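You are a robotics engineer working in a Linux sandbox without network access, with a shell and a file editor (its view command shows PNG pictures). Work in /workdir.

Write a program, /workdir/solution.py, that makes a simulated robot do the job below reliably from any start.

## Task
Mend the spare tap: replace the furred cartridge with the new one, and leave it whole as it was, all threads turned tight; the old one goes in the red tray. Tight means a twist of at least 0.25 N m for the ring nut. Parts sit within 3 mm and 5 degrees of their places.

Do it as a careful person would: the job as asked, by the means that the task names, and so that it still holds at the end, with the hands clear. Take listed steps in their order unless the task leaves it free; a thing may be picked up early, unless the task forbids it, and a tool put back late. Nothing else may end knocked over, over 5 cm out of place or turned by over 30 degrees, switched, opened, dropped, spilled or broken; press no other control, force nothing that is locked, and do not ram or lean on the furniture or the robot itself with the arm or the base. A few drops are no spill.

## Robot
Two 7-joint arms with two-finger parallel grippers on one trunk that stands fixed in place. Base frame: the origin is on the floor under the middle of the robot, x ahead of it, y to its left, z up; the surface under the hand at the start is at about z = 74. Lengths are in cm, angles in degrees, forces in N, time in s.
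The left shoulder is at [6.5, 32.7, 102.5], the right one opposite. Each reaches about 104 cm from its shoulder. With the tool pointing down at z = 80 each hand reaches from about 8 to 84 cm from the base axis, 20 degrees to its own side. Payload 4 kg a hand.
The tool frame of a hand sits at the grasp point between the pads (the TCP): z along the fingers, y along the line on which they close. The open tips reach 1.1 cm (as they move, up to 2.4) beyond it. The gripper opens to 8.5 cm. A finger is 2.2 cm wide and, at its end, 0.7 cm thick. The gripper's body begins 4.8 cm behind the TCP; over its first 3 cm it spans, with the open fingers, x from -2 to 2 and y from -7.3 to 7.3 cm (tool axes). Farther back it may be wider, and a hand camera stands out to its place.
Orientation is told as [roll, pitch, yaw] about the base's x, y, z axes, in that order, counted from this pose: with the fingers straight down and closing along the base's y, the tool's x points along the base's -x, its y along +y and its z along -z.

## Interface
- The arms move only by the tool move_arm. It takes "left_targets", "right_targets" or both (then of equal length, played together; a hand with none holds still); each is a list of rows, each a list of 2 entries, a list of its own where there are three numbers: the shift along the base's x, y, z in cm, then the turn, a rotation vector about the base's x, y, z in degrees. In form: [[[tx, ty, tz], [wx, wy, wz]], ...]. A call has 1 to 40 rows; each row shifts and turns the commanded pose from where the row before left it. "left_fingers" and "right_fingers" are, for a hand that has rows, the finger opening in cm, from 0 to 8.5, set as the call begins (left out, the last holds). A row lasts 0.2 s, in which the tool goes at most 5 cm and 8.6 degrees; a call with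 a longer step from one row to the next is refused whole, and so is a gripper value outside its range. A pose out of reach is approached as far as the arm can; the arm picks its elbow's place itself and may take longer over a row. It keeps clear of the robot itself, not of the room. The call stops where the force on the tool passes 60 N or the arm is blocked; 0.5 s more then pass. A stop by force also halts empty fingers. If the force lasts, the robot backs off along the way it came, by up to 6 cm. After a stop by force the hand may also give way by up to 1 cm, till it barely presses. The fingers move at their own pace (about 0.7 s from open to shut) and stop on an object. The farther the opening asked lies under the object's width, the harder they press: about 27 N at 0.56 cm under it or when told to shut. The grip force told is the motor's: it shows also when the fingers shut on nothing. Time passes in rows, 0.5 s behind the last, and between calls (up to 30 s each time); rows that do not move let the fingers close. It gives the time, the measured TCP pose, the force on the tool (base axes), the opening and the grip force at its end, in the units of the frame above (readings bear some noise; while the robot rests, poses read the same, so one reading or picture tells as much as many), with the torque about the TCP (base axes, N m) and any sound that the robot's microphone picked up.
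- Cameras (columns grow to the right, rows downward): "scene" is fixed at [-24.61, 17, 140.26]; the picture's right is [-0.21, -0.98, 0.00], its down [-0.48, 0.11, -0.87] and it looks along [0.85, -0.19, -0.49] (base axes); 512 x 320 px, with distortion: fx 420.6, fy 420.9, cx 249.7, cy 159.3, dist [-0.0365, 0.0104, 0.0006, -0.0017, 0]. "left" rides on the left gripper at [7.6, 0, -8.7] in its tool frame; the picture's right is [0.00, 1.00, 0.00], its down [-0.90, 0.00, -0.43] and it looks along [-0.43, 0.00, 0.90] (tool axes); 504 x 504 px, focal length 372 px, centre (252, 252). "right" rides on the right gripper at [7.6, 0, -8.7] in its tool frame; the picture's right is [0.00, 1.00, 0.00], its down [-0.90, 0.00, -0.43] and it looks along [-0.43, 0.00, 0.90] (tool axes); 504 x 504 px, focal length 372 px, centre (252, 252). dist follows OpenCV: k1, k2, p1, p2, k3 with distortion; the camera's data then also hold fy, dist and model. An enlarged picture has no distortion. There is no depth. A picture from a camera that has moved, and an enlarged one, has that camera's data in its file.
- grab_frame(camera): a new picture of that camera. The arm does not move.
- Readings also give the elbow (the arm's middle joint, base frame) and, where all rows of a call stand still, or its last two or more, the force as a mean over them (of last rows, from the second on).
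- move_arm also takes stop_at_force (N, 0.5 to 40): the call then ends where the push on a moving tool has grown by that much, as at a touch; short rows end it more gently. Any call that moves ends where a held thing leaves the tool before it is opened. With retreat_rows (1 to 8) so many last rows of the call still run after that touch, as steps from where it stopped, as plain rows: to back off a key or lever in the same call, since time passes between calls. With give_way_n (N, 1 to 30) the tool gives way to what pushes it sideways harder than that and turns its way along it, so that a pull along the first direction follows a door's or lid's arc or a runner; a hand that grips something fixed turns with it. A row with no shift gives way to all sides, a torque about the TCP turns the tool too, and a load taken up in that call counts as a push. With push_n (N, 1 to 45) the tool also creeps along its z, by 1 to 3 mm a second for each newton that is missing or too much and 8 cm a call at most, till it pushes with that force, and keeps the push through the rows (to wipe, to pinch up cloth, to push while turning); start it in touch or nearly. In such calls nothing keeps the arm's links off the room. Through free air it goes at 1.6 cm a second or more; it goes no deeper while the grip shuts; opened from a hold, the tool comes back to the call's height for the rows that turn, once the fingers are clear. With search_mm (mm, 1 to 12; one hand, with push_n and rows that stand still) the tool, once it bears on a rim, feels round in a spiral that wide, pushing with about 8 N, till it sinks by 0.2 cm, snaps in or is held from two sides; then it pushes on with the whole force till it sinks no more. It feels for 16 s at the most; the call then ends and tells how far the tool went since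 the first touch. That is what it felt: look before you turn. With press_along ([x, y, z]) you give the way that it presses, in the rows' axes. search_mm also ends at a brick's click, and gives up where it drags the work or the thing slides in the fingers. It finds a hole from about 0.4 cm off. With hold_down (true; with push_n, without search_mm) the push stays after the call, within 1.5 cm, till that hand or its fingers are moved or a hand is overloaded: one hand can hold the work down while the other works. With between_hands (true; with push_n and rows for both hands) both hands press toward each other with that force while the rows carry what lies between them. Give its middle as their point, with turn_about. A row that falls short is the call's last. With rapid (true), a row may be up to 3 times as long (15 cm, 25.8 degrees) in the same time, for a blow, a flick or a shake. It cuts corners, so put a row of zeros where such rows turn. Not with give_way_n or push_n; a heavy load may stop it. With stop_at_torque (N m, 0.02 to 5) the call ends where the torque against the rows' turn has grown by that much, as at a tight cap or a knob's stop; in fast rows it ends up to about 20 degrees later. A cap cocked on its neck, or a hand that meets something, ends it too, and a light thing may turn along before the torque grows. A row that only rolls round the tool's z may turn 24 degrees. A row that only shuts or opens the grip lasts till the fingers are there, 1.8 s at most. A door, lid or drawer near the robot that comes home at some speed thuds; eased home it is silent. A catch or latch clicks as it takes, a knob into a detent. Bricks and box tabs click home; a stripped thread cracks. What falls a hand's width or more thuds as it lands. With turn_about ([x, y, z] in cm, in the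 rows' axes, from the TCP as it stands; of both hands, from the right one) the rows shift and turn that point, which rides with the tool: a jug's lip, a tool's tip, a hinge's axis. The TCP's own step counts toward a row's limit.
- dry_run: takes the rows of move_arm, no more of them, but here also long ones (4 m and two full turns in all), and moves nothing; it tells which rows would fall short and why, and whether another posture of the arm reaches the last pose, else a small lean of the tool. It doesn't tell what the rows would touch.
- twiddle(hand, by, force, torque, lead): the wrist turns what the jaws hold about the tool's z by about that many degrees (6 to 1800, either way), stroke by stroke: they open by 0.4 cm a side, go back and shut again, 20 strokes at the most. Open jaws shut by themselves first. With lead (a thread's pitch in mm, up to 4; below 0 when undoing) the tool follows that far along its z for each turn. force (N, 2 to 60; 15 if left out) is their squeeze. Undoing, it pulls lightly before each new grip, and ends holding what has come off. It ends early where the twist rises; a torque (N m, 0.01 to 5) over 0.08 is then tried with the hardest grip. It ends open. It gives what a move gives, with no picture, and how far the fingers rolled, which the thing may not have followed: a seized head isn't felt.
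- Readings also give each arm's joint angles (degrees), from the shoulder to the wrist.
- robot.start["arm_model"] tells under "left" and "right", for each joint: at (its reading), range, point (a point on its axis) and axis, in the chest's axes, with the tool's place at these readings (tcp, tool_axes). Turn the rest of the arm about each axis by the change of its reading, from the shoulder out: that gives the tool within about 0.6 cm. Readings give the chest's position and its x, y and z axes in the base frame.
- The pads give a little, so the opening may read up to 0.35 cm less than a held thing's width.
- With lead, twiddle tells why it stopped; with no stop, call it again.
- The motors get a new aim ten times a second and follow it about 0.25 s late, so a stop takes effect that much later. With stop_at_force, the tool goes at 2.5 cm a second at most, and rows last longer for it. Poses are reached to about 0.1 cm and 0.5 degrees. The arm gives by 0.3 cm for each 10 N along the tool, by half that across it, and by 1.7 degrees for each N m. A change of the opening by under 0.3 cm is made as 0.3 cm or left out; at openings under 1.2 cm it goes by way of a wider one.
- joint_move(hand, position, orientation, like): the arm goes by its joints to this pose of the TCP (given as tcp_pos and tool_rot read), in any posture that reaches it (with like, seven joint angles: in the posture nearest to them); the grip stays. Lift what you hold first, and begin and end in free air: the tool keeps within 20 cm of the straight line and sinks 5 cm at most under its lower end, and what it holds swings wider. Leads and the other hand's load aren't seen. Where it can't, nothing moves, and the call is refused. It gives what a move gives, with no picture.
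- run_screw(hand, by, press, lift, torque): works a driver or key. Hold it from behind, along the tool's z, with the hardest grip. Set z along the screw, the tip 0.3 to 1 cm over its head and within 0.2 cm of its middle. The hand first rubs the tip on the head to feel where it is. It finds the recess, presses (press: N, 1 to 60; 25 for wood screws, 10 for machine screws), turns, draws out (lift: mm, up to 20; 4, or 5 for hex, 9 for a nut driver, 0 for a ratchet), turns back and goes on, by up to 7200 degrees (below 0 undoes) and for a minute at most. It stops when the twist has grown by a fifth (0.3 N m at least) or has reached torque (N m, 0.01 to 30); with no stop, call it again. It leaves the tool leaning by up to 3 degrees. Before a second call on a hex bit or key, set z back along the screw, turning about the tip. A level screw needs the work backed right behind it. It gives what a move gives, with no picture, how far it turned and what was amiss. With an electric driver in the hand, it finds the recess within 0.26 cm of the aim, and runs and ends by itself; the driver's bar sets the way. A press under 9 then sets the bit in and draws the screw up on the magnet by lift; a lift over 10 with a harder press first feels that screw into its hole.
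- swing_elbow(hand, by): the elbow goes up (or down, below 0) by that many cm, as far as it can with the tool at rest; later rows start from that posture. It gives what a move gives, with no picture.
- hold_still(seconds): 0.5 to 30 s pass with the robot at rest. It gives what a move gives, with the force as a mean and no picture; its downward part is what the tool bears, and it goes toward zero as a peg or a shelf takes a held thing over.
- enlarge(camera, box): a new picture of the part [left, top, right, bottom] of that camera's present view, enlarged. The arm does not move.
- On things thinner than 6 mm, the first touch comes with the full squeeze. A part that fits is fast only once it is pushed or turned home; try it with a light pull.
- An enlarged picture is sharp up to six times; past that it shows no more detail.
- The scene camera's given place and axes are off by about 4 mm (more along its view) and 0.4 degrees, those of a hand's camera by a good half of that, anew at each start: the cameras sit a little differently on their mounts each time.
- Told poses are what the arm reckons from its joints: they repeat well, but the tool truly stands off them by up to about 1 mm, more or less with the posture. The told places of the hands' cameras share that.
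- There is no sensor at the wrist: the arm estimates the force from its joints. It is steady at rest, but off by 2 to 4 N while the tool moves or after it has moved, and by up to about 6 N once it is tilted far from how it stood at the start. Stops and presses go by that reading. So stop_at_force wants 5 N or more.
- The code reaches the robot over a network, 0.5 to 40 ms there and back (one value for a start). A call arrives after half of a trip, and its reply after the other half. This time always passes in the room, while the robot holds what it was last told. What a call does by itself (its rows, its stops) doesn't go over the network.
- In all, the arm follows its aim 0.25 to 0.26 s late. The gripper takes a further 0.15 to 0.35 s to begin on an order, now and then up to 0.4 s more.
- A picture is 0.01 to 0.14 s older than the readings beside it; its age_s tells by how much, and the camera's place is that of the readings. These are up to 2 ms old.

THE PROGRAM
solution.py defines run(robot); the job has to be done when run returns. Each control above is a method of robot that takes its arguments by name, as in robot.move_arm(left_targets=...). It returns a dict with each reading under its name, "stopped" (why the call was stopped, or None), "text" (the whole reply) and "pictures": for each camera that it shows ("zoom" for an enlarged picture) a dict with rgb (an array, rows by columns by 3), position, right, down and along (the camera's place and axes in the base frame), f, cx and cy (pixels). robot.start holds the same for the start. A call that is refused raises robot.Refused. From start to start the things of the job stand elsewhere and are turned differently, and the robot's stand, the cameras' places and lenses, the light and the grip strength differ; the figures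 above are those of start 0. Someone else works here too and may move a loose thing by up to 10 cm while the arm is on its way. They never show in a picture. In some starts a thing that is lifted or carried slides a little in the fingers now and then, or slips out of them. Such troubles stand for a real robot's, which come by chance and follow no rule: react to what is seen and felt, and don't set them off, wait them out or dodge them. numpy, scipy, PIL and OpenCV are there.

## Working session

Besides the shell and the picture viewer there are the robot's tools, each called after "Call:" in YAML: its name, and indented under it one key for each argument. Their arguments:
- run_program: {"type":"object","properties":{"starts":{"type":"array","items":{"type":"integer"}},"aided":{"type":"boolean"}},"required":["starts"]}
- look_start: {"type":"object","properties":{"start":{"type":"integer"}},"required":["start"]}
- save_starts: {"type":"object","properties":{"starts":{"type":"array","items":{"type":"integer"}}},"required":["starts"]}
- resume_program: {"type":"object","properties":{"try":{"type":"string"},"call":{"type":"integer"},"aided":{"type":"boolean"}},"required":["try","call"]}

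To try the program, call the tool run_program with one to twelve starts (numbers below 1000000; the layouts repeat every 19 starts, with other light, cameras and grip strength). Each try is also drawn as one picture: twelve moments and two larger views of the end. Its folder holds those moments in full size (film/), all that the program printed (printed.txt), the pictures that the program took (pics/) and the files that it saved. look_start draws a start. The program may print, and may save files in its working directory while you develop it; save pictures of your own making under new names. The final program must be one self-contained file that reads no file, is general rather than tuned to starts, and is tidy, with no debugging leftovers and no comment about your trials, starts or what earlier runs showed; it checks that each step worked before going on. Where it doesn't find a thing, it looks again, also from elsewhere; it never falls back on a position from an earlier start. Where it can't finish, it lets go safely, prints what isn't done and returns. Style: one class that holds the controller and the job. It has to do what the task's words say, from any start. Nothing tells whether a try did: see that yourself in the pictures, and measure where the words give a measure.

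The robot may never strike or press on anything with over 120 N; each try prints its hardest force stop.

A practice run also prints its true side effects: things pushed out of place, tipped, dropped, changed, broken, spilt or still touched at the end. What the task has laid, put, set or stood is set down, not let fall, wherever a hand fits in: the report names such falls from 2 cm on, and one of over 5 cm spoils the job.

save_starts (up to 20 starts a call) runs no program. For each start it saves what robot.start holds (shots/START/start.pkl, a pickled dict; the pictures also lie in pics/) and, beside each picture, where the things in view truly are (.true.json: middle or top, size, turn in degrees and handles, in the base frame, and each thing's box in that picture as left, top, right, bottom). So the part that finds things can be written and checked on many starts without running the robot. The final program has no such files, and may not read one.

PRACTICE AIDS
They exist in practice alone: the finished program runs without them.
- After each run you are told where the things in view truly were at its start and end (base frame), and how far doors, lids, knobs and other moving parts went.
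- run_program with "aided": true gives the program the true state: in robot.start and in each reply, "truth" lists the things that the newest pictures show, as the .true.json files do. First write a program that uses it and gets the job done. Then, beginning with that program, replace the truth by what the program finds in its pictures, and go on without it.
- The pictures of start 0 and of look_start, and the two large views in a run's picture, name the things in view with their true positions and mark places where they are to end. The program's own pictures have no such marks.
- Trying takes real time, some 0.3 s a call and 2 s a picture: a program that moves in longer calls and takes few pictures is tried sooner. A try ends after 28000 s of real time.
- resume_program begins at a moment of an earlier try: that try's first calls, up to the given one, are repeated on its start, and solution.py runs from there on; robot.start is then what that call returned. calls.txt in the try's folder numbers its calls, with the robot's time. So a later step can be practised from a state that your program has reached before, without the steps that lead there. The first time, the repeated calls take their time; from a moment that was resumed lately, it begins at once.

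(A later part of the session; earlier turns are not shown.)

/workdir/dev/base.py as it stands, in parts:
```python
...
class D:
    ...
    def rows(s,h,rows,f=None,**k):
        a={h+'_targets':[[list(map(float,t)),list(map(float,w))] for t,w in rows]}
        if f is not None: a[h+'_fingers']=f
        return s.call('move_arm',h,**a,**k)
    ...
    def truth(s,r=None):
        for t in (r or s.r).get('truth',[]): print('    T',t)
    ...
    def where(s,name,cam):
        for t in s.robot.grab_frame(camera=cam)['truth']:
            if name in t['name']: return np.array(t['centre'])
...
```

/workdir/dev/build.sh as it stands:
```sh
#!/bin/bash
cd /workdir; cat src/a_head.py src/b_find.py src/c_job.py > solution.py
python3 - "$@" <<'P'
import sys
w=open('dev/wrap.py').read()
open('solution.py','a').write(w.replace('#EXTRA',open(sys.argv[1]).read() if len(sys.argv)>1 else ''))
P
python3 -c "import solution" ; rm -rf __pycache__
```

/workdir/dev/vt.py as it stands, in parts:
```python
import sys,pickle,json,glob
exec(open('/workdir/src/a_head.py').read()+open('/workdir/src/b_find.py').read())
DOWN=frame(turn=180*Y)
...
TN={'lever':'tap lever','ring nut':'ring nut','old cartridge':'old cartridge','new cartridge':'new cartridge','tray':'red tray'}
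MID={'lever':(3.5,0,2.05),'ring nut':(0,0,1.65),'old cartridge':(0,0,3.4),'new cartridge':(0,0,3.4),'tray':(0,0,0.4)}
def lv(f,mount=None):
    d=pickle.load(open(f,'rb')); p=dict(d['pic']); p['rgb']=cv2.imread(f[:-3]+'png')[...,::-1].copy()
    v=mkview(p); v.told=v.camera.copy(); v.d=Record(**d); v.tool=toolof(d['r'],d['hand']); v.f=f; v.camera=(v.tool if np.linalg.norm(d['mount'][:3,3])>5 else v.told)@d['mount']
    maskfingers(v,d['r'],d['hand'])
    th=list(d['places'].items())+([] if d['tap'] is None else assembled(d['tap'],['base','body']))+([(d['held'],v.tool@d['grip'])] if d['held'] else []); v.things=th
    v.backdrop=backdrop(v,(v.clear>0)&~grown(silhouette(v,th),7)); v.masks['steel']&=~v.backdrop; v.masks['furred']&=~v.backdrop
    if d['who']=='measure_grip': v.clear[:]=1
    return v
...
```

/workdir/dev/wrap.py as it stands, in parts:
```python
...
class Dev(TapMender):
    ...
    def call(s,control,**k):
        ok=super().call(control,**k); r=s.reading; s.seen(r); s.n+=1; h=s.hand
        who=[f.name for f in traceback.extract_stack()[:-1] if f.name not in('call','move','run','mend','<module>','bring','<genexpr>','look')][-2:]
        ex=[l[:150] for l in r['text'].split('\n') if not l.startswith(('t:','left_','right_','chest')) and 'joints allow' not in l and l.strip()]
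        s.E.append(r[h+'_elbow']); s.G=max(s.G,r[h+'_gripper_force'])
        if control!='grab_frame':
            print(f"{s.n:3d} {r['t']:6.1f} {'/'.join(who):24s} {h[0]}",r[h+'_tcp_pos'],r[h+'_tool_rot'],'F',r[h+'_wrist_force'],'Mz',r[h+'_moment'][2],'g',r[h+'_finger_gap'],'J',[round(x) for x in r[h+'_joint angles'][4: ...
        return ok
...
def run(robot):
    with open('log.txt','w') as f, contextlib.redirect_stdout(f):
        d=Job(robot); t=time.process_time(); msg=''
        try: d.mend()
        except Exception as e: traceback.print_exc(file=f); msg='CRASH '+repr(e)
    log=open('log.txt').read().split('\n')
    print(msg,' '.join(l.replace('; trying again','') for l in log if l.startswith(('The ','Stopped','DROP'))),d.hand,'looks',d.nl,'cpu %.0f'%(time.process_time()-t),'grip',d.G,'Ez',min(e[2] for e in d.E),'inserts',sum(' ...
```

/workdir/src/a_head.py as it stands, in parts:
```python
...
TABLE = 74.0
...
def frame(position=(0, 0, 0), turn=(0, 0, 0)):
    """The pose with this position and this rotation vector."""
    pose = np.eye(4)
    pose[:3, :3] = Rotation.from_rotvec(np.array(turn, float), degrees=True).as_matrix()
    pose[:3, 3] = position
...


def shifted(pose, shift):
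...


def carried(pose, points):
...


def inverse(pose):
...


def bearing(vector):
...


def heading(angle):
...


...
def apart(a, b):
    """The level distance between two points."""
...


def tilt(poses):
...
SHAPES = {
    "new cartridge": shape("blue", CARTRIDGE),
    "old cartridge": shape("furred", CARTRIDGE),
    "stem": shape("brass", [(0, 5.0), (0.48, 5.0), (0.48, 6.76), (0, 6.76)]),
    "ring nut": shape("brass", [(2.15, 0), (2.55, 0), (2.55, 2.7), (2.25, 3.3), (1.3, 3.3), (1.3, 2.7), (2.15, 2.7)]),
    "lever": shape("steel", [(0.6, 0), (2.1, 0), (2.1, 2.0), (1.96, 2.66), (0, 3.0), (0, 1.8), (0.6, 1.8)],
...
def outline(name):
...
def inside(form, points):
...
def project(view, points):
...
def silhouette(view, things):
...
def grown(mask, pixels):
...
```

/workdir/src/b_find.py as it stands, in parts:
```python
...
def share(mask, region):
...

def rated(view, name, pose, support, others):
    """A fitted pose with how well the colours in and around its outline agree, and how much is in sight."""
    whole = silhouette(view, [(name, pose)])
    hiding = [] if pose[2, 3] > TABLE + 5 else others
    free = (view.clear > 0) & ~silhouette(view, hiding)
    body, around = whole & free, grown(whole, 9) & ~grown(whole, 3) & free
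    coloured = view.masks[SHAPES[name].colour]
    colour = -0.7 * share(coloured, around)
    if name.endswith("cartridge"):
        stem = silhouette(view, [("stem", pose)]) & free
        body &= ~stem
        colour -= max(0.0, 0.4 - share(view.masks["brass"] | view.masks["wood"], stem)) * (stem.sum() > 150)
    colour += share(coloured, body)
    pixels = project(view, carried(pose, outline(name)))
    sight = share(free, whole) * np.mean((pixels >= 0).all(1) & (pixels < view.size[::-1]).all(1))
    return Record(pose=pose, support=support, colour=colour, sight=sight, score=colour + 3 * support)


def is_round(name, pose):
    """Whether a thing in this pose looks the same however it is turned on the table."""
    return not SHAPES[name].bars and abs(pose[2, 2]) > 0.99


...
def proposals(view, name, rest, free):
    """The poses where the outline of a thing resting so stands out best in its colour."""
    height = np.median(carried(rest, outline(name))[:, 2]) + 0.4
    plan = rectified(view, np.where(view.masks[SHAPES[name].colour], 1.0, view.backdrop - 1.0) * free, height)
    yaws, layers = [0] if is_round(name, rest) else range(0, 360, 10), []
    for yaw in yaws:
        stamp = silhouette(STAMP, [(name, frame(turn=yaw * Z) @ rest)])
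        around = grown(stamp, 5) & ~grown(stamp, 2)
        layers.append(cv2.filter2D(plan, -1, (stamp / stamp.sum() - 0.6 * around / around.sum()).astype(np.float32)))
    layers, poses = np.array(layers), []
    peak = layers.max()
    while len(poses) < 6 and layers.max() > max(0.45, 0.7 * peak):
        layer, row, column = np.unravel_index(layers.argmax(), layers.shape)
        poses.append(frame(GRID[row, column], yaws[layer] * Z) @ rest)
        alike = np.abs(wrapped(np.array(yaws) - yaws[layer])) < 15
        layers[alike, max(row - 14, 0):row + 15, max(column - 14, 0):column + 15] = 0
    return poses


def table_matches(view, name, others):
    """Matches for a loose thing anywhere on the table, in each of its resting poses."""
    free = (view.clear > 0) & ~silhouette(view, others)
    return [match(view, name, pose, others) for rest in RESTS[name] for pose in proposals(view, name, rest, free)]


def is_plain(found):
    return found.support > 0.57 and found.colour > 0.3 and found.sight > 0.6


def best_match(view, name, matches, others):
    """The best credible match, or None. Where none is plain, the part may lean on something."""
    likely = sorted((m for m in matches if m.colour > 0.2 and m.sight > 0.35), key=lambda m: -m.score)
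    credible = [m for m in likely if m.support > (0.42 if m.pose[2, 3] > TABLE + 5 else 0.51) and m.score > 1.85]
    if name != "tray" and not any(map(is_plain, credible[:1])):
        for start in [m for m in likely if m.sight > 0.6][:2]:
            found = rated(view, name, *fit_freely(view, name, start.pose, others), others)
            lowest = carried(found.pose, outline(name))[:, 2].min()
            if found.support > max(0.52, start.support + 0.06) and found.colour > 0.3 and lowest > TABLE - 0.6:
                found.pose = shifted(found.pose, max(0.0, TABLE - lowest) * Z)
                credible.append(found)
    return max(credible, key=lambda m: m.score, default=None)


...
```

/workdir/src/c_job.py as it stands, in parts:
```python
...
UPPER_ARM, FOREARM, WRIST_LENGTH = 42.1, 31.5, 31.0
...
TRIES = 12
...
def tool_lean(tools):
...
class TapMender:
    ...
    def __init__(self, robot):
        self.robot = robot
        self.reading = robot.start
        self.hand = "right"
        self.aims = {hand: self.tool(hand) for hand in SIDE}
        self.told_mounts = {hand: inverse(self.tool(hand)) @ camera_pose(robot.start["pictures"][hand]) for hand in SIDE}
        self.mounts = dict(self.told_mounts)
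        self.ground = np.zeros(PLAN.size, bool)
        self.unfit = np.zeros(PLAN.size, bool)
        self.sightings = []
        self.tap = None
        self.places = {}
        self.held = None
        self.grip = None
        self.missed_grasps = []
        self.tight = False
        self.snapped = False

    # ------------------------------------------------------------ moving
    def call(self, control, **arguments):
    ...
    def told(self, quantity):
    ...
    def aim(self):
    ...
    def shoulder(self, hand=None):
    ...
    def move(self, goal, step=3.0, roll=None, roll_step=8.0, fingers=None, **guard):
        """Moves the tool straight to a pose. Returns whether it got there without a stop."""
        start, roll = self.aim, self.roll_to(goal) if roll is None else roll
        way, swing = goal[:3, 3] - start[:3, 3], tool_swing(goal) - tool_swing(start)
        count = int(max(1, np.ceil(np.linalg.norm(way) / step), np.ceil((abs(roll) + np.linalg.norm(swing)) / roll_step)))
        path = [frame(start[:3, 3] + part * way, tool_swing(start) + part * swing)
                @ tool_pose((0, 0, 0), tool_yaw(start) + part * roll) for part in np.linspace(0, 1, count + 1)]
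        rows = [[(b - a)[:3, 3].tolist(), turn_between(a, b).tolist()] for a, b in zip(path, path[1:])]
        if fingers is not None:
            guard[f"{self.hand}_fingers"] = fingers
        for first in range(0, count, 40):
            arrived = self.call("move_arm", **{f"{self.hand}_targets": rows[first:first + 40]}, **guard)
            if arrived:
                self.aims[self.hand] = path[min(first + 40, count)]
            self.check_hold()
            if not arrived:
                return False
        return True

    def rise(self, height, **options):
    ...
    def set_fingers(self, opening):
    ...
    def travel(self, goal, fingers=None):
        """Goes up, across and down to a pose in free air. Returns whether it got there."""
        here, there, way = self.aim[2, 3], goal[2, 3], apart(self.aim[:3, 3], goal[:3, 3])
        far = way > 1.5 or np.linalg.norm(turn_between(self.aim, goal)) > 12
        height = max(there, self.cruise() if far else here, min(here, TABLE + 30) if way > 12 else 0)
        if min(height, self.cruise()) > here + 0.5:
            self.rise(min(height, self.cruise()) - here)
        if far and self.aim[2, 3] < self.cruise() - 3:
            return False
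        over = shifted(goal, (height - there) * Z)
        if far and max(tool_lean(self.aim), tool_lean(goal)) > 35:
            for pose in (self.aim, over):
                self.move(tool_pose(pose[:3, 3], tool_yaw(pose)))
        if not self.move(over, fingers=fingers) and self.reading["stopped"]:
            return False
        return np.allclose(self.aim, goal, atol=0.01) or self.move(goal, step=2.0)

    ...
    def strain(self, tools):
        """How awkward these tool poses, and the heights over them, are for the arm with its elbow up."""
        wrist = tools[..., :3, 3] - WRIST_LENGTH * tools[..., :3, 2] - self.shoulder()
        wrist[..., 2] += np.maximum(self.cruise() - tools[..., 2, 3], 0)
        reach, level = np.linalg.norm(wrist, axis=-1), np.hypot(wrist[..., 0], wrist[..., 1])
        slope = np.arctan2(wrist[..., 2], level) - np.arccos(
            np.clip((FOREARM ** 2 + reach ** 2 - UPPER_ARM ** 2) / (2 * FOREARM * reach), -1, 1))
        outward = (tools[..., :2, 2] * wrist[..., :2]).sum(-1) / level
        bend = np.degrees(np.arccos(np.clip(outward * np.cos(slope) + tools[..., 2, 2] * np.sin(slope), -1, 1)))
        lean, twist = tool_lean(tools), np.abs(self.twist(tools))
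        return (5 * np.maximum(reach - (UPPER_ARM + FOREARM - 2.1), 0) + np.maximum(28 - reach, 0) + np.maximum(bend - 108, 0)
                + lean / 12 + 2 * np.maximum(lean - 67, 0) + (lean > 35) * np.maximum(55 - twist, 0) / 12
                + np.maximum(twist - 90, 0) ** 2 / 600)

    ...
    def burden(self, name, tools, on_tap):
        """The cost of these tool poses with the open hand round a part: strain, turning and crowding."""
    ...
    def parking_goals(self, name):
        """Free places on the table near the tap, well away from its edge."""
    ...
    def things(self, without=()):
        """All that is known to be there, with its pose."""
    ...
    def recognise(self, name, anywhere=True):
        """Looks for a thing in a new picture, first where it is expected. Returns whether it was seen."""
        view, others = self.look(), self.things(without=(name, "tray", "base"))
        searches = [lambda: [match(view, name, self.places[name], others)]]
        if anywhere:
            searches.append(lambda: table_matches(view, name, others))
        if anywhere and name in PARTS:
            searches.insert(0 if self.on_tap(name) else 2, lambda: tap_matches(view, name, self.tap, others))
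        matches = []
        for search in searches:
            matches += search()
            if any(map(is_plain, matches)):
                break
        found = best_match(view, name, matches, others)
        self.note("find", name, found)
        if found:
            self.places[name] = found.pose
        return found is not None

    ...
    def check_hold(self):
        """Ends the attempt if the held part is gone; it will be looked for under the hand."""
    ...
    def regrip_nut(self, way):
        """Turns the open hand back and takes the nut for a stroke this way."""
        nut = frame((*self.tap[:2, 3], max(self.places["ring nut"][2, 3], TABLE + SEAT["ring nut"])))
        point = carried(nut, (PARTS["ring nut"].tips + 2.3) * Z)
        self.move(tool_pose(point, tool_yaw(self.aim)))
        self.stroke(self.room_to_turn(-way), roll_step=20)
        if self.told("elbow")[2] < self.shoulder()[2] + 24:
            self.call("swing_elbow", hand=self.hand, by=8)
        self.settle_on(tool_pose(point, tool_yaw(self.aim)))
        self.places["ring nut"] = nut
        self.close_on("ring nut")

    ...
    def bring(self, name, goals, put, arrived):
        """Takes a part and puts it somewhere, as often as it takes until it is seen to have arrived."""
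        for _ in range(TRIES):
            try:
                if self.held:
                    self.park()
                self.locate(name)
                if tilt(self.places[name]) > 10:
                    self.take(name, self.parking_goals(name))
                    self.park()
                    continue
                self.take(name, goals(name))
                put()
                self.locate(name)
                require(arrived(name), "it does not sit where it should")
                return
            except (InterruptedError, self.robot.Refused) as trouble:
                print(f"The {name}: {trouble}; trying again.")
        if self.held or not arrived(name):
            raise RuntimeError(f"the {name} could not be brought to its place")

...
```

View /workdir/tmp/a.png

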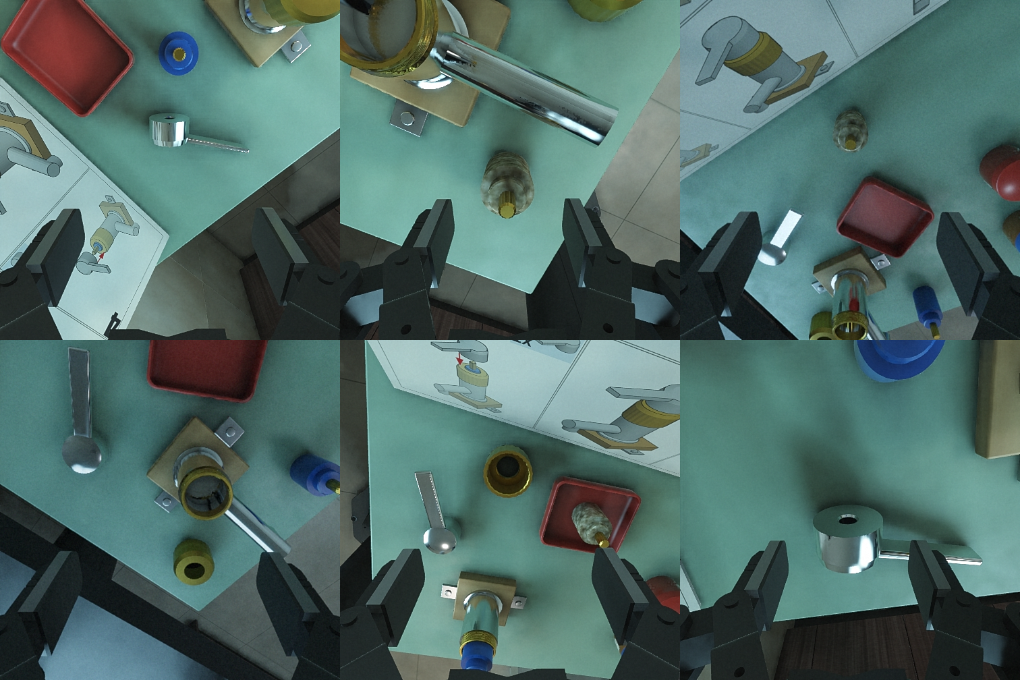

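```bash
cd /workdir && python3 - <<'P'
s=open('src/b_find.py').read()
old=s[s.index('def rated('):s.index('def is_round')]
new='''def rated(view, name, pose, support, others):
    """A fitted pose with how well the colours in and around its outline agree, and how much is in sight."""
    whole, raised = silhouette(view, [(name, pose)]), pose[2, 3] > TABLE + 5
    free = (view.clear > 0) & ~silhouette(view, [other for other in others if other[0] != "base" and not raised])
    body, around = whole & free, grown(whole, 9) & ~grown(whole, 3) & free
    coloured = view.masks[SHAPES[name].colour]
    colour = -0.7 * share(coloured, around)
    if name.endswith("cartridge"):
        stem = silhouette(view, [("stem", pose)]) & free
        body &= ~stem
        colour -= max(0.0, 0.4 - share(view.masks["brass"] | view.masks["wood"], stem)) * (stem.sum() > 150)
    colour += share(coloured, body)
    points = carried(pose, outline(name))
    pixels = project(view, points)
    sight = share(free, whole) * np.mean((pixels >= 0).all(1) & (pixels < view.size[::-1]).all(1))
    alone = share(view.masks["table"] | view.masks["red"], around) > 0.8 and colour > 0.45 and sight > 0.7
    clashes = not raised and any(inside(SHAPES[other], carried(inverse(place), points)).mean() > 0.08 for other, place in others)
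    return Record(pose=pose, support=support, colour=colour, sight=sight, score=colour + 3 * support,
                  credible=support > (0.42 if raised else 0.36 if alone else 0.53) and not clashes)


'''
s=s.replace(old,new)
s=s.replace("    return found.support > 0.57 and found.colour > 0.3 and found.sight > 0.6","    return found.credible and found.support > 0.57 and found.colour > 0.3 and found.sight > 0.6")
s=s.replace("credible = [m for m in likely if m.support > (0.42 if m.pose[2, 3] > TABLE + 5 else 0.51) and m.score > 1.85]","credible = [m for m in likely if m.credible and m.score > 1.65]")
s=s.replace("if found.support > max(0.52, start.support + 0.06) and found.colour > 0.3 and lowest > TABLE - 0.6:","if found.credible and found.support > max(0.52, start.support + 0.06) and found.colour > 0.3 and lowest > TABLE - 0.6:")
s=s.replace("    free = (view.clear > 0) & ~silhouette(view, others)\n    return [match","    free = (view.clear > 0) & ~silhouette(view, [other for other in others if other[0] != \"base\"])\n    return [match")
open('src/b_find.py','w').write(s)

s=open('src/c_job.py').read()
s=s.replace('self.things(without=(name, "tray", "base"))','self.things(without=(name, "tray"))')
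s=s.replace("            if any(map(is_plain, matches)):\n","            if any(map(is_plain, matches)) and not self.wary:\n")
s=s.replace("        self.tight = False\n        self.snapped = False\n","        self.wary = False\n        self.tight = False\n        self.snapped = False\n",1)
s=s.replace('''arrived."""
        for _ in range(TRIES):''','''arrived."""
        self.wary = False
        for _ in range(TRIES):''')
s=s.replace('''trying again.")
''','''trying again.")
                self.wary = True
''')
s=s.replace('''        for first in range(0, count, 40):
            arrived = self.call("move_arm", **{f"{self.hand}_targets": rows[first:first + 40]}, **guard)
            if arrived:
                self.aims[self.hand] = path[min(first + 40, count)]
            self.check_hold()
            if not arrived:
                return False
        return True
''','''        leaning = max(tool_lean(start), tool_lean(goal)) > 20 and np.linalg.norm(swing) + abs(roll) > 12
        batch = 2 if leaning else 40
        for first in range(0, count, batch):
            arrived = self.call("move_arm", **{f"{self.hand}_targets": rows[first:first + batch]}, **guard)
            if arrived:
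                self.aims[self.hand] = path[min(first + batch, count)]
            self.check_hold()
            if not self.reading["stopped"] and (leaning or not arrived):
                self.raise_elbow()
            if not arrived:
                return False
        return True

    def raise_elbow(self):
        """Swings the elbow back up if it has sunk to one side, toward the room or the other arm."""
        out = carried(self.aim, -WRIST_LENGTH * Z) - self.shoulder()
        if abs(np.cross(heading(bearing(out)), self.told("elbow") - self.shoulder())[2]) > 12:
            self.call("swing_elbow", hand=self.hand, by=10)
''')
s=s.replace('''        if self.told("elbow")[2] < self.shoulder()[2] + 24:
            self.call("swing_elbow", hand=self.hand, by=8)
''','''        self.raise_elbow()
''')
s=s.replace("or self.move(goal, step=2.0)","or self.move(goal, step=0.5, stop_at_force=15)")
s=s.replace('''                + np.maximum(twist - 90, 0) ** 2 / 600)''','''                + np.maximum(twist - 90, 0) ** 2 / 600 + np.maximum(38 - across, 0) / 2)''')
s=s.replace('''        lean, twist = tool_lean(tools), np.abs(self.twist(tools))
''','''        across = np.linalg.norm(wrist + self.shoulder() * (0, 2, 0), axis=-1)
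        lean, twist = tool_lean(tools), np.abs(self.twist(tools))
''')
open('src/c_job.py','w').write(s)
P
cat > tmp/t4.py <<'P'
exec(open('dev/vt.py').read())
import time
L=[('026_start2',n,m) for n,m in [(75,'ring nut'),(83,'ring nut'),(7,'lever'),(13,'lever'),(18,'lever'),(19,'lever'),(23,'lever'),(45,'old cartridge'),(50,'old cartridge')]]+[('026_start4',n,'old cartridge') for n in (21,27,28,29,31,32)]+[('025_start4',n,'lever') for n in (7,9,11,19,22,25)]
for run,n,name in L:
    v=lv(f'runs/{run}/v{n:02d}.pkl'); t0=time.time()
    others=[(k,p) for k,p in v.things if k not in(name,'tray')]
    m=best_match(v,name,table_matches(v,name,others),others); t=v.d.truth[TN[name]]
    print(run,n,name,t['centre'],t['tilt'],'->',m and (carried(m.pose,MID[name]),round(tilt(m.pose)),'c %.2f s %.2f v %.2f'%(m.colour,m.support,m.sight)),'%.0f s'%(time.time()-t0))
P
python3 tmp/t4.py
```

```text
026_start2 75 ring nut [64.7, 14.5, 75.6] 180 -> (array([64.76, 14.69, 75.65]), 180, 'c 0.62 s 0.80 v 0.62') 1 s
026_start2 83 ring nut [56.9, 3.7, 76.5] 90 -> None 9 s
026_start2 7 lever [56.7, 7.8, 76.1] 164 -> (array([57.13,  7.76, 75.37]), 173, 'c 0.79 s 0.62 v 0.95') 4 s
026_start2 13 lever [51.3, 12.6, 75.6] 90 -> (array([51.39, 12.55, 75.61]), 90, 'c 0.54 s 0.52 v 1.00') 24 s
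026_start2 18 lever [56.3, 12.5, 75.6] 90 -> (array([56.35, 12.48, 75.61]), 90, 'c 0.53 s 0.46 v 1.00') 23 s
026_start2 19 lever [56.3, 12.5, 75.6] 90 -> (array([56.23, 12.44, 75.61]), 90, 'c 0.56 s 0.38 v 1.00') 24 s
026_start2 23 lever [56.3, 12.5, 75.6] 90 -> (array([63.28, 12.73, 75.61]), 90, 'c 0.53 s 0.53 v 0.78') 17 s
026_start2 45 old cartridge [40.8, -1.5, 77.4] 0 -> (array([40.78, -1.49, 77.4 ]), 0, 'c 0.87 s 0.49 v 1.00') 11 s
026_start2 50 old cartridge [40.8, -1.5, 77.4] 0 -> (array([40.81, -1.55, 77.4 ]), 0, 'c 0.95 s 0.49 v 1.00') 9 s
026_start4 21 old cartridge [58.4, 1.6, 75.8] 90 -> (array([58.41,  1.58, 75.75]), 90, 'c 0.99 s 0.59 v 1.00') 1 s
026_start4 27 old cartridge [52.3, 20.7, 77.4] 0 -> (array([52.35, 20.74, 77.4 ]), 0, 'c 0.93 s 0.43 v 1.00') 9 s
026_start4 28 old cartridge [52.3, 20.7, 77.4] 0 -> (array([52.31, 20.72, 77.4 ]), 0, 'c 0.89 s 0.38 v 1.00') 7 s
026_start4 29 old cartridge [52.3, 20.7, 77.4] 0 -> (array([52.4 , 20.79, 77.4 ]), 0, 'c 0.91 s 0.47 v 1.00') 6 s
026_start4 31 old cartridge [52.3, 20.7, 77.4] 0 -> None 1 s
026_start4 32 old cartridge [52.3, 20.7, 77.4] 0 -> None 1 s
025_start4 7 lever [25.5, 4.2, 75.1] 176 -> (array([25.42,  4.19, 75.37]), 173, 'c 0.44 s 0.58 v 1.00') 5 s
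025_start4 9 lever [25.5, 4.2, 75.1] 176 -> (array([25.46,  4.13, 75.37]), 173, 'c 0.44 s 0.62 v 1.00') 3 s
025_start4 11 lever [25.5, 4.2, 75.1] 176 -> None 15 s
025_start4 19 lever [25.5, 4.2, 75.1] 176 -> (array([25.44,  4.17, 75.37]), 173, 'c 0.34 s 0.56 v 1.00') 23 s
025_start4 22 lever [25.5, 4.2, 75.1] 176 -> None 26 s
025_start4 25 lever [25.5, 4.2, 75.1] 176 -> None 13 s
```

```bash
cd /workdir && python3 - <<'P'
s=open('src/b_find.py').read()
s=s.replace('alone = share(view.masks["table"] | view.masks["red"], around) > 0.8 and colour > 0.45 and sight > 0.7','alone = share(view.masks["table"], around) > 0.8 and colour > 0.45 and sight > 0.7')
s=s.replace("sight=sight, score=colour + 3 * support,\n","sight=sight, score=colour + 3 * support, alone=alone,\n")
s=s.replace("while len(poses) < 6 and layers.max() > max(0.45, 0.7 * peak):","while len(poses) < 18 and layers.max() > max(0.45, 0.8 * peak):")
s=s.replace('''    if name != "tray" and not any(map(is_plain, credible[:1])):''','''    if name != "tray" and not any(is_plain(m) or m.alone for m in credible[:1]):''')
s=s.replace("Where none is plain, the part may lean on something.","Unless it is plain or stands alone, the part may lean on something.")
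open('src/b_find.py','w').write(s)
P
python3 tmp/t4.py; ls tmp/t?.py; cat tmp/t3.py | head -30
```

```text
026_start2 75 ring nut [64.7, 14.5, 75.6] 180 -> (array([64.76, 14.69, 75.65]), 180, 'c 0.62 s 0.80 v 0.62') 1 s
026_start2 83 ring nut [56.9, 3.7, 76.5] 90 -> (array([56.9 ,  3.72, 76.55]), 90, 'c 0.71 s 0.68 v 1.00') 2 s
026_start2 7 lever [56.7, 7.8, 76.1] 164 -> (array([57.13,  7.76, 75.37]), 173, 'c 0.79 s 0.62 v 0.95') 3 s
026_start2 13 lever [51.3, 12.6, 75.6] 90 -> (array([51.39, 12.55, 75.61]), 90, 'c 0.54 s 0.52 v 1.00') 2 s
026_start2 18 lever [56.3, 12.5, 75.6] 90 -> (array([56.35, 12.48, 75.61]), 90, 'c 0.53 s 0.46 v 1.00') 3 s
026_start2 19 lever [56.3, 12.5, 75.6] 90 -> (array([56.23, 12.44, 75.61]), 90, 'c 0.56 s 0.38 v 1.00') 2 s
026_start2 23 lever [56.3, 12.5, 75.6] 90 -> (array([63.28, 12.73, 75.61]), 90, 'c 0.53 s 0.53 v 0.78') 2 s
026_start2 45 old cartridge [40.8, -1.5, 77.4] 0 -> (array([40.78, -1.49, 77.4 ]), 0, 'c 0.87 s 0.49 v 1.00') 3 s
026_start2 50 old cartridge [40.8, -1.5, 77.4] 0 -> (array([40.81, -1.55, 77.4 ]), 0, 'c 0.95 s 0.49 v 1.00') 2 s
026_start4 21 old cartridge [58.4, 1.6, 75.8] 90 -> (array([58.41,  1.58, 75.75]), 90, 'c 0.99 s 0.59 v 1.00') 1 s
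026_start4 27 old cartridge [52.3, 20.7, 77.4] 0 -> (array([52.35, 20.74, 77.4 ]), 0, 'c 0.93 s 0.43 v 1.00') 1 s
026_start4 28 old cartridge [52.3, 20.7, 77.4] 0 -> (array([52.31, 20.72, 77.4 ]), 0, 'c 0.89 s 0.38 v 1.00') 1 s
026_start4 29 old cartridge [52.3, 20.7, 77.4] 0 -> (array([52.4 , 20.79, 77.4 ]), 0, 'c 0.91 s 0.47 v 1.00') 1 s
026_start4 31 old cartridge [52.3, 20.7, 77.4] 0 -> None 1 s
026_start4 32 old cartridge [52.3, 20.7, 77.4] 0 -> None 1 s
025_start4 7 lever [25.5, 4.2, 75.1] 176 -> (array([25.42,  4.19, 75.37]), 173, 'c 0.44 s 0.58 v 1.00') 9 s
025_start4 9 lever [25.5, 4.2, 75.1] 176 -> (array([25.46,  4.13, 75.37]), 173, 'c 0.44 s 0.62 v 1.00') 5 s
025_start4 11 lever [25.5, 4.2, 75.1] 176 -> None 16 s
025_start4 19 lever [25.5, 4.2, 75.1] 176 -> (array([25.45,  4.2 , 75.37]), 173, 'c 0.34 s 0.56 v 1.00') 22 s
025_start4 22 lever [25.5, 4.2, 75.1] 176 -> None 26 s
025_start4 25 lever [25.5, 4.2, 75.1] 176 -> None 16 s
tmp/t1.py
tmp/t2.py
tmp/t3.py
tmp/t4.py
tmp/t5.py
tmp/t6.py
exec(open('/workdir/dev/vt.py').read())
ims=[]
for f in sorted(glob.glob('runs/021_start9/v*.pkl'))[2::4]:
    v=lv(f); print(f[-7:-4],(inverse(v.tool)@v.told)[:3,3],v.d.r['right_tool_rot'])
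for f in sorted(glob.glob('runs/021_start[19]/v*.pkl')):
    d=meta(f)
    if d.who!='measure_grip' or (d.held=='lever' and 'start1' in f and len([1 for i in ims])>4): continue
    v=lv(f); pose=v.tool@d.grip; al=pose[:3,2]; ac=np.cross(v.tool[:3,1],al); tu=[al]*(d.held=='lever')
    pose,_=fit_edges(v,[(d.held,pose)],[.7*ac,.9*al],[14*t for t in tu]); pose,s=fit_edges(v,[(d.held,pose)],[.12*ac,.12*al,.12*v.tool[:3,1]],[2*t for t in tu])
    if d.held=='lever' or len(ims)<4: ims.append(draw(v,[(d.held,pose)],box=(252,350,155) if d.held=='lever' else None))
sheet(ims[:1]+ims[2:4]+ims[-3:])
```

```bash
cd /workdir && cat > dev/drop.py <<'P'
class X_(Dev):
    """practice only: lets each part tumble from a low height once, to exercise the recovery"""
    WHICH=None
    def __init__(s,robot):
        super().__init__(robot)
        s.rng=np.random.default_rng(int(np.asarray(robot.start['pictures']['scene']['rgb']).sum())%2**31); s.done=set(); s.step=0
    def bring(s,name,*a):
        s.step+=1; return super().bring(name,*a)
    def travel(s,goal,fingers=None):
        if s.held and s.step not in s.done and (s.WHICH is None or s.step in s.WHICH) and apart(goal[:3,3],s.aim[:3,3])>4:
            s.done.add(s.step); r=s.rng; name=s.held
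            if s.step>3 and r.random()<0.5:
                T=shifted(goal,r.uniform(0.2,1.0)*heading(r.uniform(0,360))+r.uniform(0,1.5)*Z)
            else:
                g=s.parking_goals(name); up=np.where(tilt(g.poses)<1)[0]
                for _ in range(400):
                    G=g.poses[up[r.integers(0,60)]]
                    part=frame(G[:3,3],r.uniform(40,65)*heading(r.uniform(0,360)))@frame(turn=r.uniform(0,360)*Z)
                    part=shifted(part,(TABLE+r.uniform(0.5,3)-carried(part,outline(name))[:,2].min())*Z)
                    T=part@inverse(s.grip)
                    if s.burden(name,T[None],False)[0]<7: break
            super().travel(T)
            s.set_fingers(8.5); s.call('hold_still',seconds=1.5); s.call('grab_frame',camera=s.hand)
            t=s.tr.get(TN[name],{}); print('DROP',name,t.get('centre'),t.get('tilt'))
            s.check_hold()
        return super().travel(goal,fingers)
Job=X_
P
python3 - <<'P'
s=open('/workdir/dev/wrap.py').read()
s=s.replace("""'Ez',min(e[2] for e in d.E),""","""'Ez',min(e[2] for e in d.E),'Ey',min(e[1] for e in d.E[8:]),max(e[1] for e in d.E[8:]),'LEANT'*any('leant' in l for l in log),""")
s=s.replace("and 'joints allow' not in l","and 'joints allow' not in l and 'so far' not in l")
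s=s.replace("""l.replace('; trying again','') for l in log if l.startswith(('The ','Stopped','DROP'))""","""l.replace('; trying again','').replace('it slipped out of the fingers','slip').split(' Not done')[0] for l in log if l.startswith(('The ','Stopped','DROP'))""")
open('/workdir/dev/wrap.py','w').write(s)
P
bash dev/build.sh dev/drop.py
```

```text
(no output)
```

Call:
run_program:
  starts: [4,9,6]
  aided: true

```text
start 4: the program ran to its end; ended at 1299 s after 716 calls; force stops 0; side effects: mt lever on the floor; picture: runs/027_start4/film.png
truly, at the start (base frame, cm): new cartridge middle [48.8, -8.4, 77.4], turned -16.0 degrees; ring nut middle [41.0, 1.1, 83.3], turned 0.0 degrees; tap lever middle [41.0, -2.4, 87.4], turned 0.0 degrees; red tray top [50.1, 8.3, 74.4], turned 122.0 degrees; mixer tap leaflet middle [49.3, 35.5, 87.3], turned 2.0 degrees; red tray middle [50.1, 8.3, 75.1], turned 122.0 degrees; blue caramel jar middle [65.5, -2.4, 76.2], turned 0.0 degrees
truly, at the end (base frame, cm): new cartridge middle [41.0, 1.1, 83.8], turned -144.0 degrees; ring nut middle [41.0, 1.1, 83.3], turned -43.0 degrees; tap lever middle [20.8, 15.3, 4.4], turned 55.0 degrees; furred cartridge middle [49.9, 8.8, 77.8], turned -110.0 degrees; red tray top [49.9, 8.7, 74.4], turned 123.0 degrees; mixer tap leaflet middle [49.5, 35.3, 87.3], turned 2.0 degrees
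truly, parts that move: brown carton left wall turns from 90 (shut) to 0 (open) degrees: 2 at the start, 2 to 2 on the way, 2 at the end; brown carton left bottom flap turns from 90 (shut) to 0 (open) degrees: 0 at the start, 0 to 0 on the way, 0 at the end; brown carton left top flap turns from 90 (shut) to 0 (open) degrees: 0 at the start, 0 to 0 on the way, 0 at the end; brown carton front bottom flap turns from 90 (shut) to 0 (open) degrees: 0 at the start, 0 to 0 on the way, 0 at the end; brown carton front top flap turns from 90 (shut) to 0 (open) degrees: 0 at the start, 0 to 0 on the way, 0 at the end; brown carton back wall turns from 90 (shut) to 0 (open) degrees: 178 at the start, 178 to 178 on the way, 178 at the end; brown carton back bottom flap turns from 90 (shut) to 0 (open) degrees: 0 at the start, 0 to 0 on the way, 0 at the end; brown carton back top flap turns from 90 (shut) to 0 (open) degrees: 0 at the start, 0 to 0 on the way, 0 at the end
 DROP lever [38.4, 12.8, 75.6] 53 The lever: slip. DROP ring nut [64.2, -7.5, 75.6] 180 The ring nut: slip. The ring nut: the fingers met something. DROP old cartridge [33.5, 9.9, 77.4] 0 The old cartridge: slip. DROP new cartridge [51.1, -6.7, 75.8] 90 The new cartridge: slip. DROP ring nut [42.5, 1.9, 85.9] 51 The ring nut: slip. DROP lever [32.8, 12.7, 75.6] 90 The lever: slip. The lever: it is no longer where it was seen. The lever: it is no longer where it was seen. The lever: it is no longer where it was seen. The lever: it is no longer where it was seen. The lever: the way to its goal is blocked. The lever: the way to its goal is blocked. The lever: the way to its goal is blocked. The lever: the way to its goal is blocked. The lever: the way to its goal is blocked. The lever: the way to its goal is blocked.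 Stopped: the lever could not be brought to its place. left looks 93 cpu 232 grip 44.5 Ez 107.9 Ey -5.81 49.31 LEANT inserts 2 twists 0.04 0.08 0.15 0.02 0.04 0.89 1.25

start 9: the program ran to its end; ended at 1403 s after 553 calls; force stops 0; side effects: none; picture: runs/027_start9/film.png
truly, at the start (base frame, cm): new cartridge middle [60.3, -3.7, 77.4], turned 85.0 degrees; ring nut middle [46.0, -3.9, 83.3], turned 0.0 degrees; tap lever middle [46.0, -7.4, 87.4], turned 0.0 degrees; red tray top [43.3, 4.8, 74.4], turned -176.0 degrees; mixer tap leaflet middle [53.7, 24.8, 87.3], turned -8.0 degrees; red tray middle [43.3, 4.8, 75.1], turned -176.0 degrees
truly, at the end (base frame, cm): new cartridge middle [46.0, -3.9, 83.8], turned 82.0 degrees; ring nut middle [46.0, -3.9, 83.3], turned 36.0 degrees; tap lever middle [55.9, -20.4, 74.8], turned -155.0 degrees; furred cartridge middle [43.6, 4.8, 77.8], turned -14.0 degrees; red tray top [43.3, 4.9, 74.4], turned -176.0 degrees; striped tea towel middle [4.0, 44.8, 100.8], its own corners [[20.8, 45.8, 88.7], [-10.7, 45.5, 87.4], [-12.0, 44.2, 89.9], [18.9, 43.7, 88.7]], 6% lying open; mixer tap leaflet middle [53.7, 24.8, 87.3], turned -8.0 degrees
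truly, parts that move: brown carton left wall turns from 90 (shut) to 0 (open) degrees: 2 at the start, 2 to 2 on the way, 2 at the end; brown carton left bottom flap turns from 90 (shut) to 0 (open) degrees: 0 at the start, 0 to 0 on the way, 0 at the end; brown carton left top flap turns from 90 (shut) to 0 (open) degrees: 0 at the start, 0 to 0 on the way, 0 at the end; brown carton front bottom flap turns from 90 (shut) to 0 (open) degrees: 0 at the start, 0 to 0 on the way, 0 at the end; brown carton front top flap turns from 90 (shut) to 0 (open) degrees: 0 at the start, 0 to 0 on the way, 0 at the end; brown carton back bottom flap turns from 90 (shut) to 0 (open) degrees: 0 at the start, 0 to 0 on the way, 0 at the end; brown carton back wall turns from 90 (shut) to 0 (open) degrees: 178 at the start, 178 to 178 on the way, 178 at the end
 DROP lever [51.1, 2.9, 76.0] 0 The lever: slip. DROP ring nut [53.9, -10.2, 75.6] 0 The ring nut: slip. DROP old cartridge [35.6, -12.4, 77.4] 0 The old cartridge: slip. DROP new cartridge [62.0, -3.8, 77.4] 0 The new cartridge: slip. DROP ring nut [60.5, -8.6, 75.6] 0 The ring nut: slip. DROP lever [55.9, -20.4, 74.8] 180 The lever: slip. The lever: it is no longer where it was seen. The lever: it is no longer where it was seen. The lever: it is no longer where it was seen. The lever: it is no longer where it was seen. The lever: it is no longer where it was seen. The lever: it is no longer where it was seen. The lever: the way to it is blocked. The lever: it is no longer where it was seen. The lever: it is no longer where it was seen. The lever: the way to it is blocked. The lever: it is no longer where it was seen. Stopped: the lever could not be brought to its place. right looks 70 cpu 525 grip 38.3 Ez 113.51 Ey -54.6 0.1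  inserts 2 twists 0.22 0.01 0.08 0.0 -0.05 0.72 0.84

start 6: the program ran to its end; ended at 1130 s after 589 calls; force stops 0; side effects: none; picture: runs/027_start6/film.png
truly, at the start (base frame, cm): new cartridge middle [59.5, 3.6, 77.4], turned -47.0 degrees; ring nut middle [51.0, -7.0, 83.3], turned -45.0 degrees; tap lever middle [48.5, -9.5, 87.4], turned -45.0 degrees; red tray top [63.1, -10.0, 74.4], turned 169.0 degrees; blue caramel jar middle [65.8, -26.8, 76.2], turned -45.0 degrees; red tray middle [63.1, -10.0, 75.1], turned 169.0 degrees; red jam jar middle [72.9, -19.7, 76.2], turned -45.0 degrees
truly, at the end (base frame, cm): new cartridge middle [51.0, -7.0, 83.8], turned 69.0 degrees; ring nut middle [51.0, -7.0, 83.3], turned -141.0 degrees; tap lever middle [64.6, 7.4, 76.0], turned 139.0 degrees; furred cartridge middle [63.0, -9.9, 77.8], turned -177.0 degrees; red tray top [63.1, -10.0, 74.4], turned 169.0 degrees; striped tea towel middle [55.7, 57.1, 100.8], its own corners [[68.3, 45.9, 88.7], [45.9, 68.1, 87.4], [44.0, 68.0, 89.9], [65.5, 45.8, 88.7]], 6% lying open
truly, parts that move: brown carton left wall turns from 90 (shut) to 0 (open) degrees: 2 at the start, 2 to 2 on the way, 2 at the end; brown carton left bottom flap turns from 90 (shut) to 0 (open) degrees: 0 at the start, 0 to 0 on the way, 0 at the end; brown carton left top flap turns from 90 (shut) to 0 (open) degrees: 0 at the start, 0 to 0 on the way, 0 at the end; brown carton front top flap turns from 90 (shut) to 0 (open) degrees: 0 at the start, 0 to 0 on the way, 0 at the end; brown carton front bottom flap turns from 90 (shut) to 0 (open) degrees: 0 at the start, 0 to 0 on the way, 0 at the end; brown carton back bottom flap turns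 from 90 (shut) to 0 (open) degrees: 0 at the start, 0 to 0 on the way, 0 at the end
 DROP lever [58.0, -23.3, 76.0] 0 The lever: slip. DROP ring nut [39.9, -3.1, 75.6] 0 The ring nut: slip. DROP old cartridge [53.8, 5.0, 77.4] 0 The old cartridge: slip. DROP new cartridge [62.1, -0.1, 77.4] 0 The new cartridge: slip. The new cartridge: the way to it is blocked. DROP ring nut [52.6, 11.5, 75.6] 0 The ring nut: slip. DROP lever [64.6, 7.4, 76.0] 0 The lever: slip. Stopped: the lever was not found. right looks 70 cpu 316 grip 26.6 Ez 100.61 Ey -60.61 0.41  inserts 2 twists 0.17 0.09 0.02 0.1 0.17 -0.01 0.15 0.53 0.55
```

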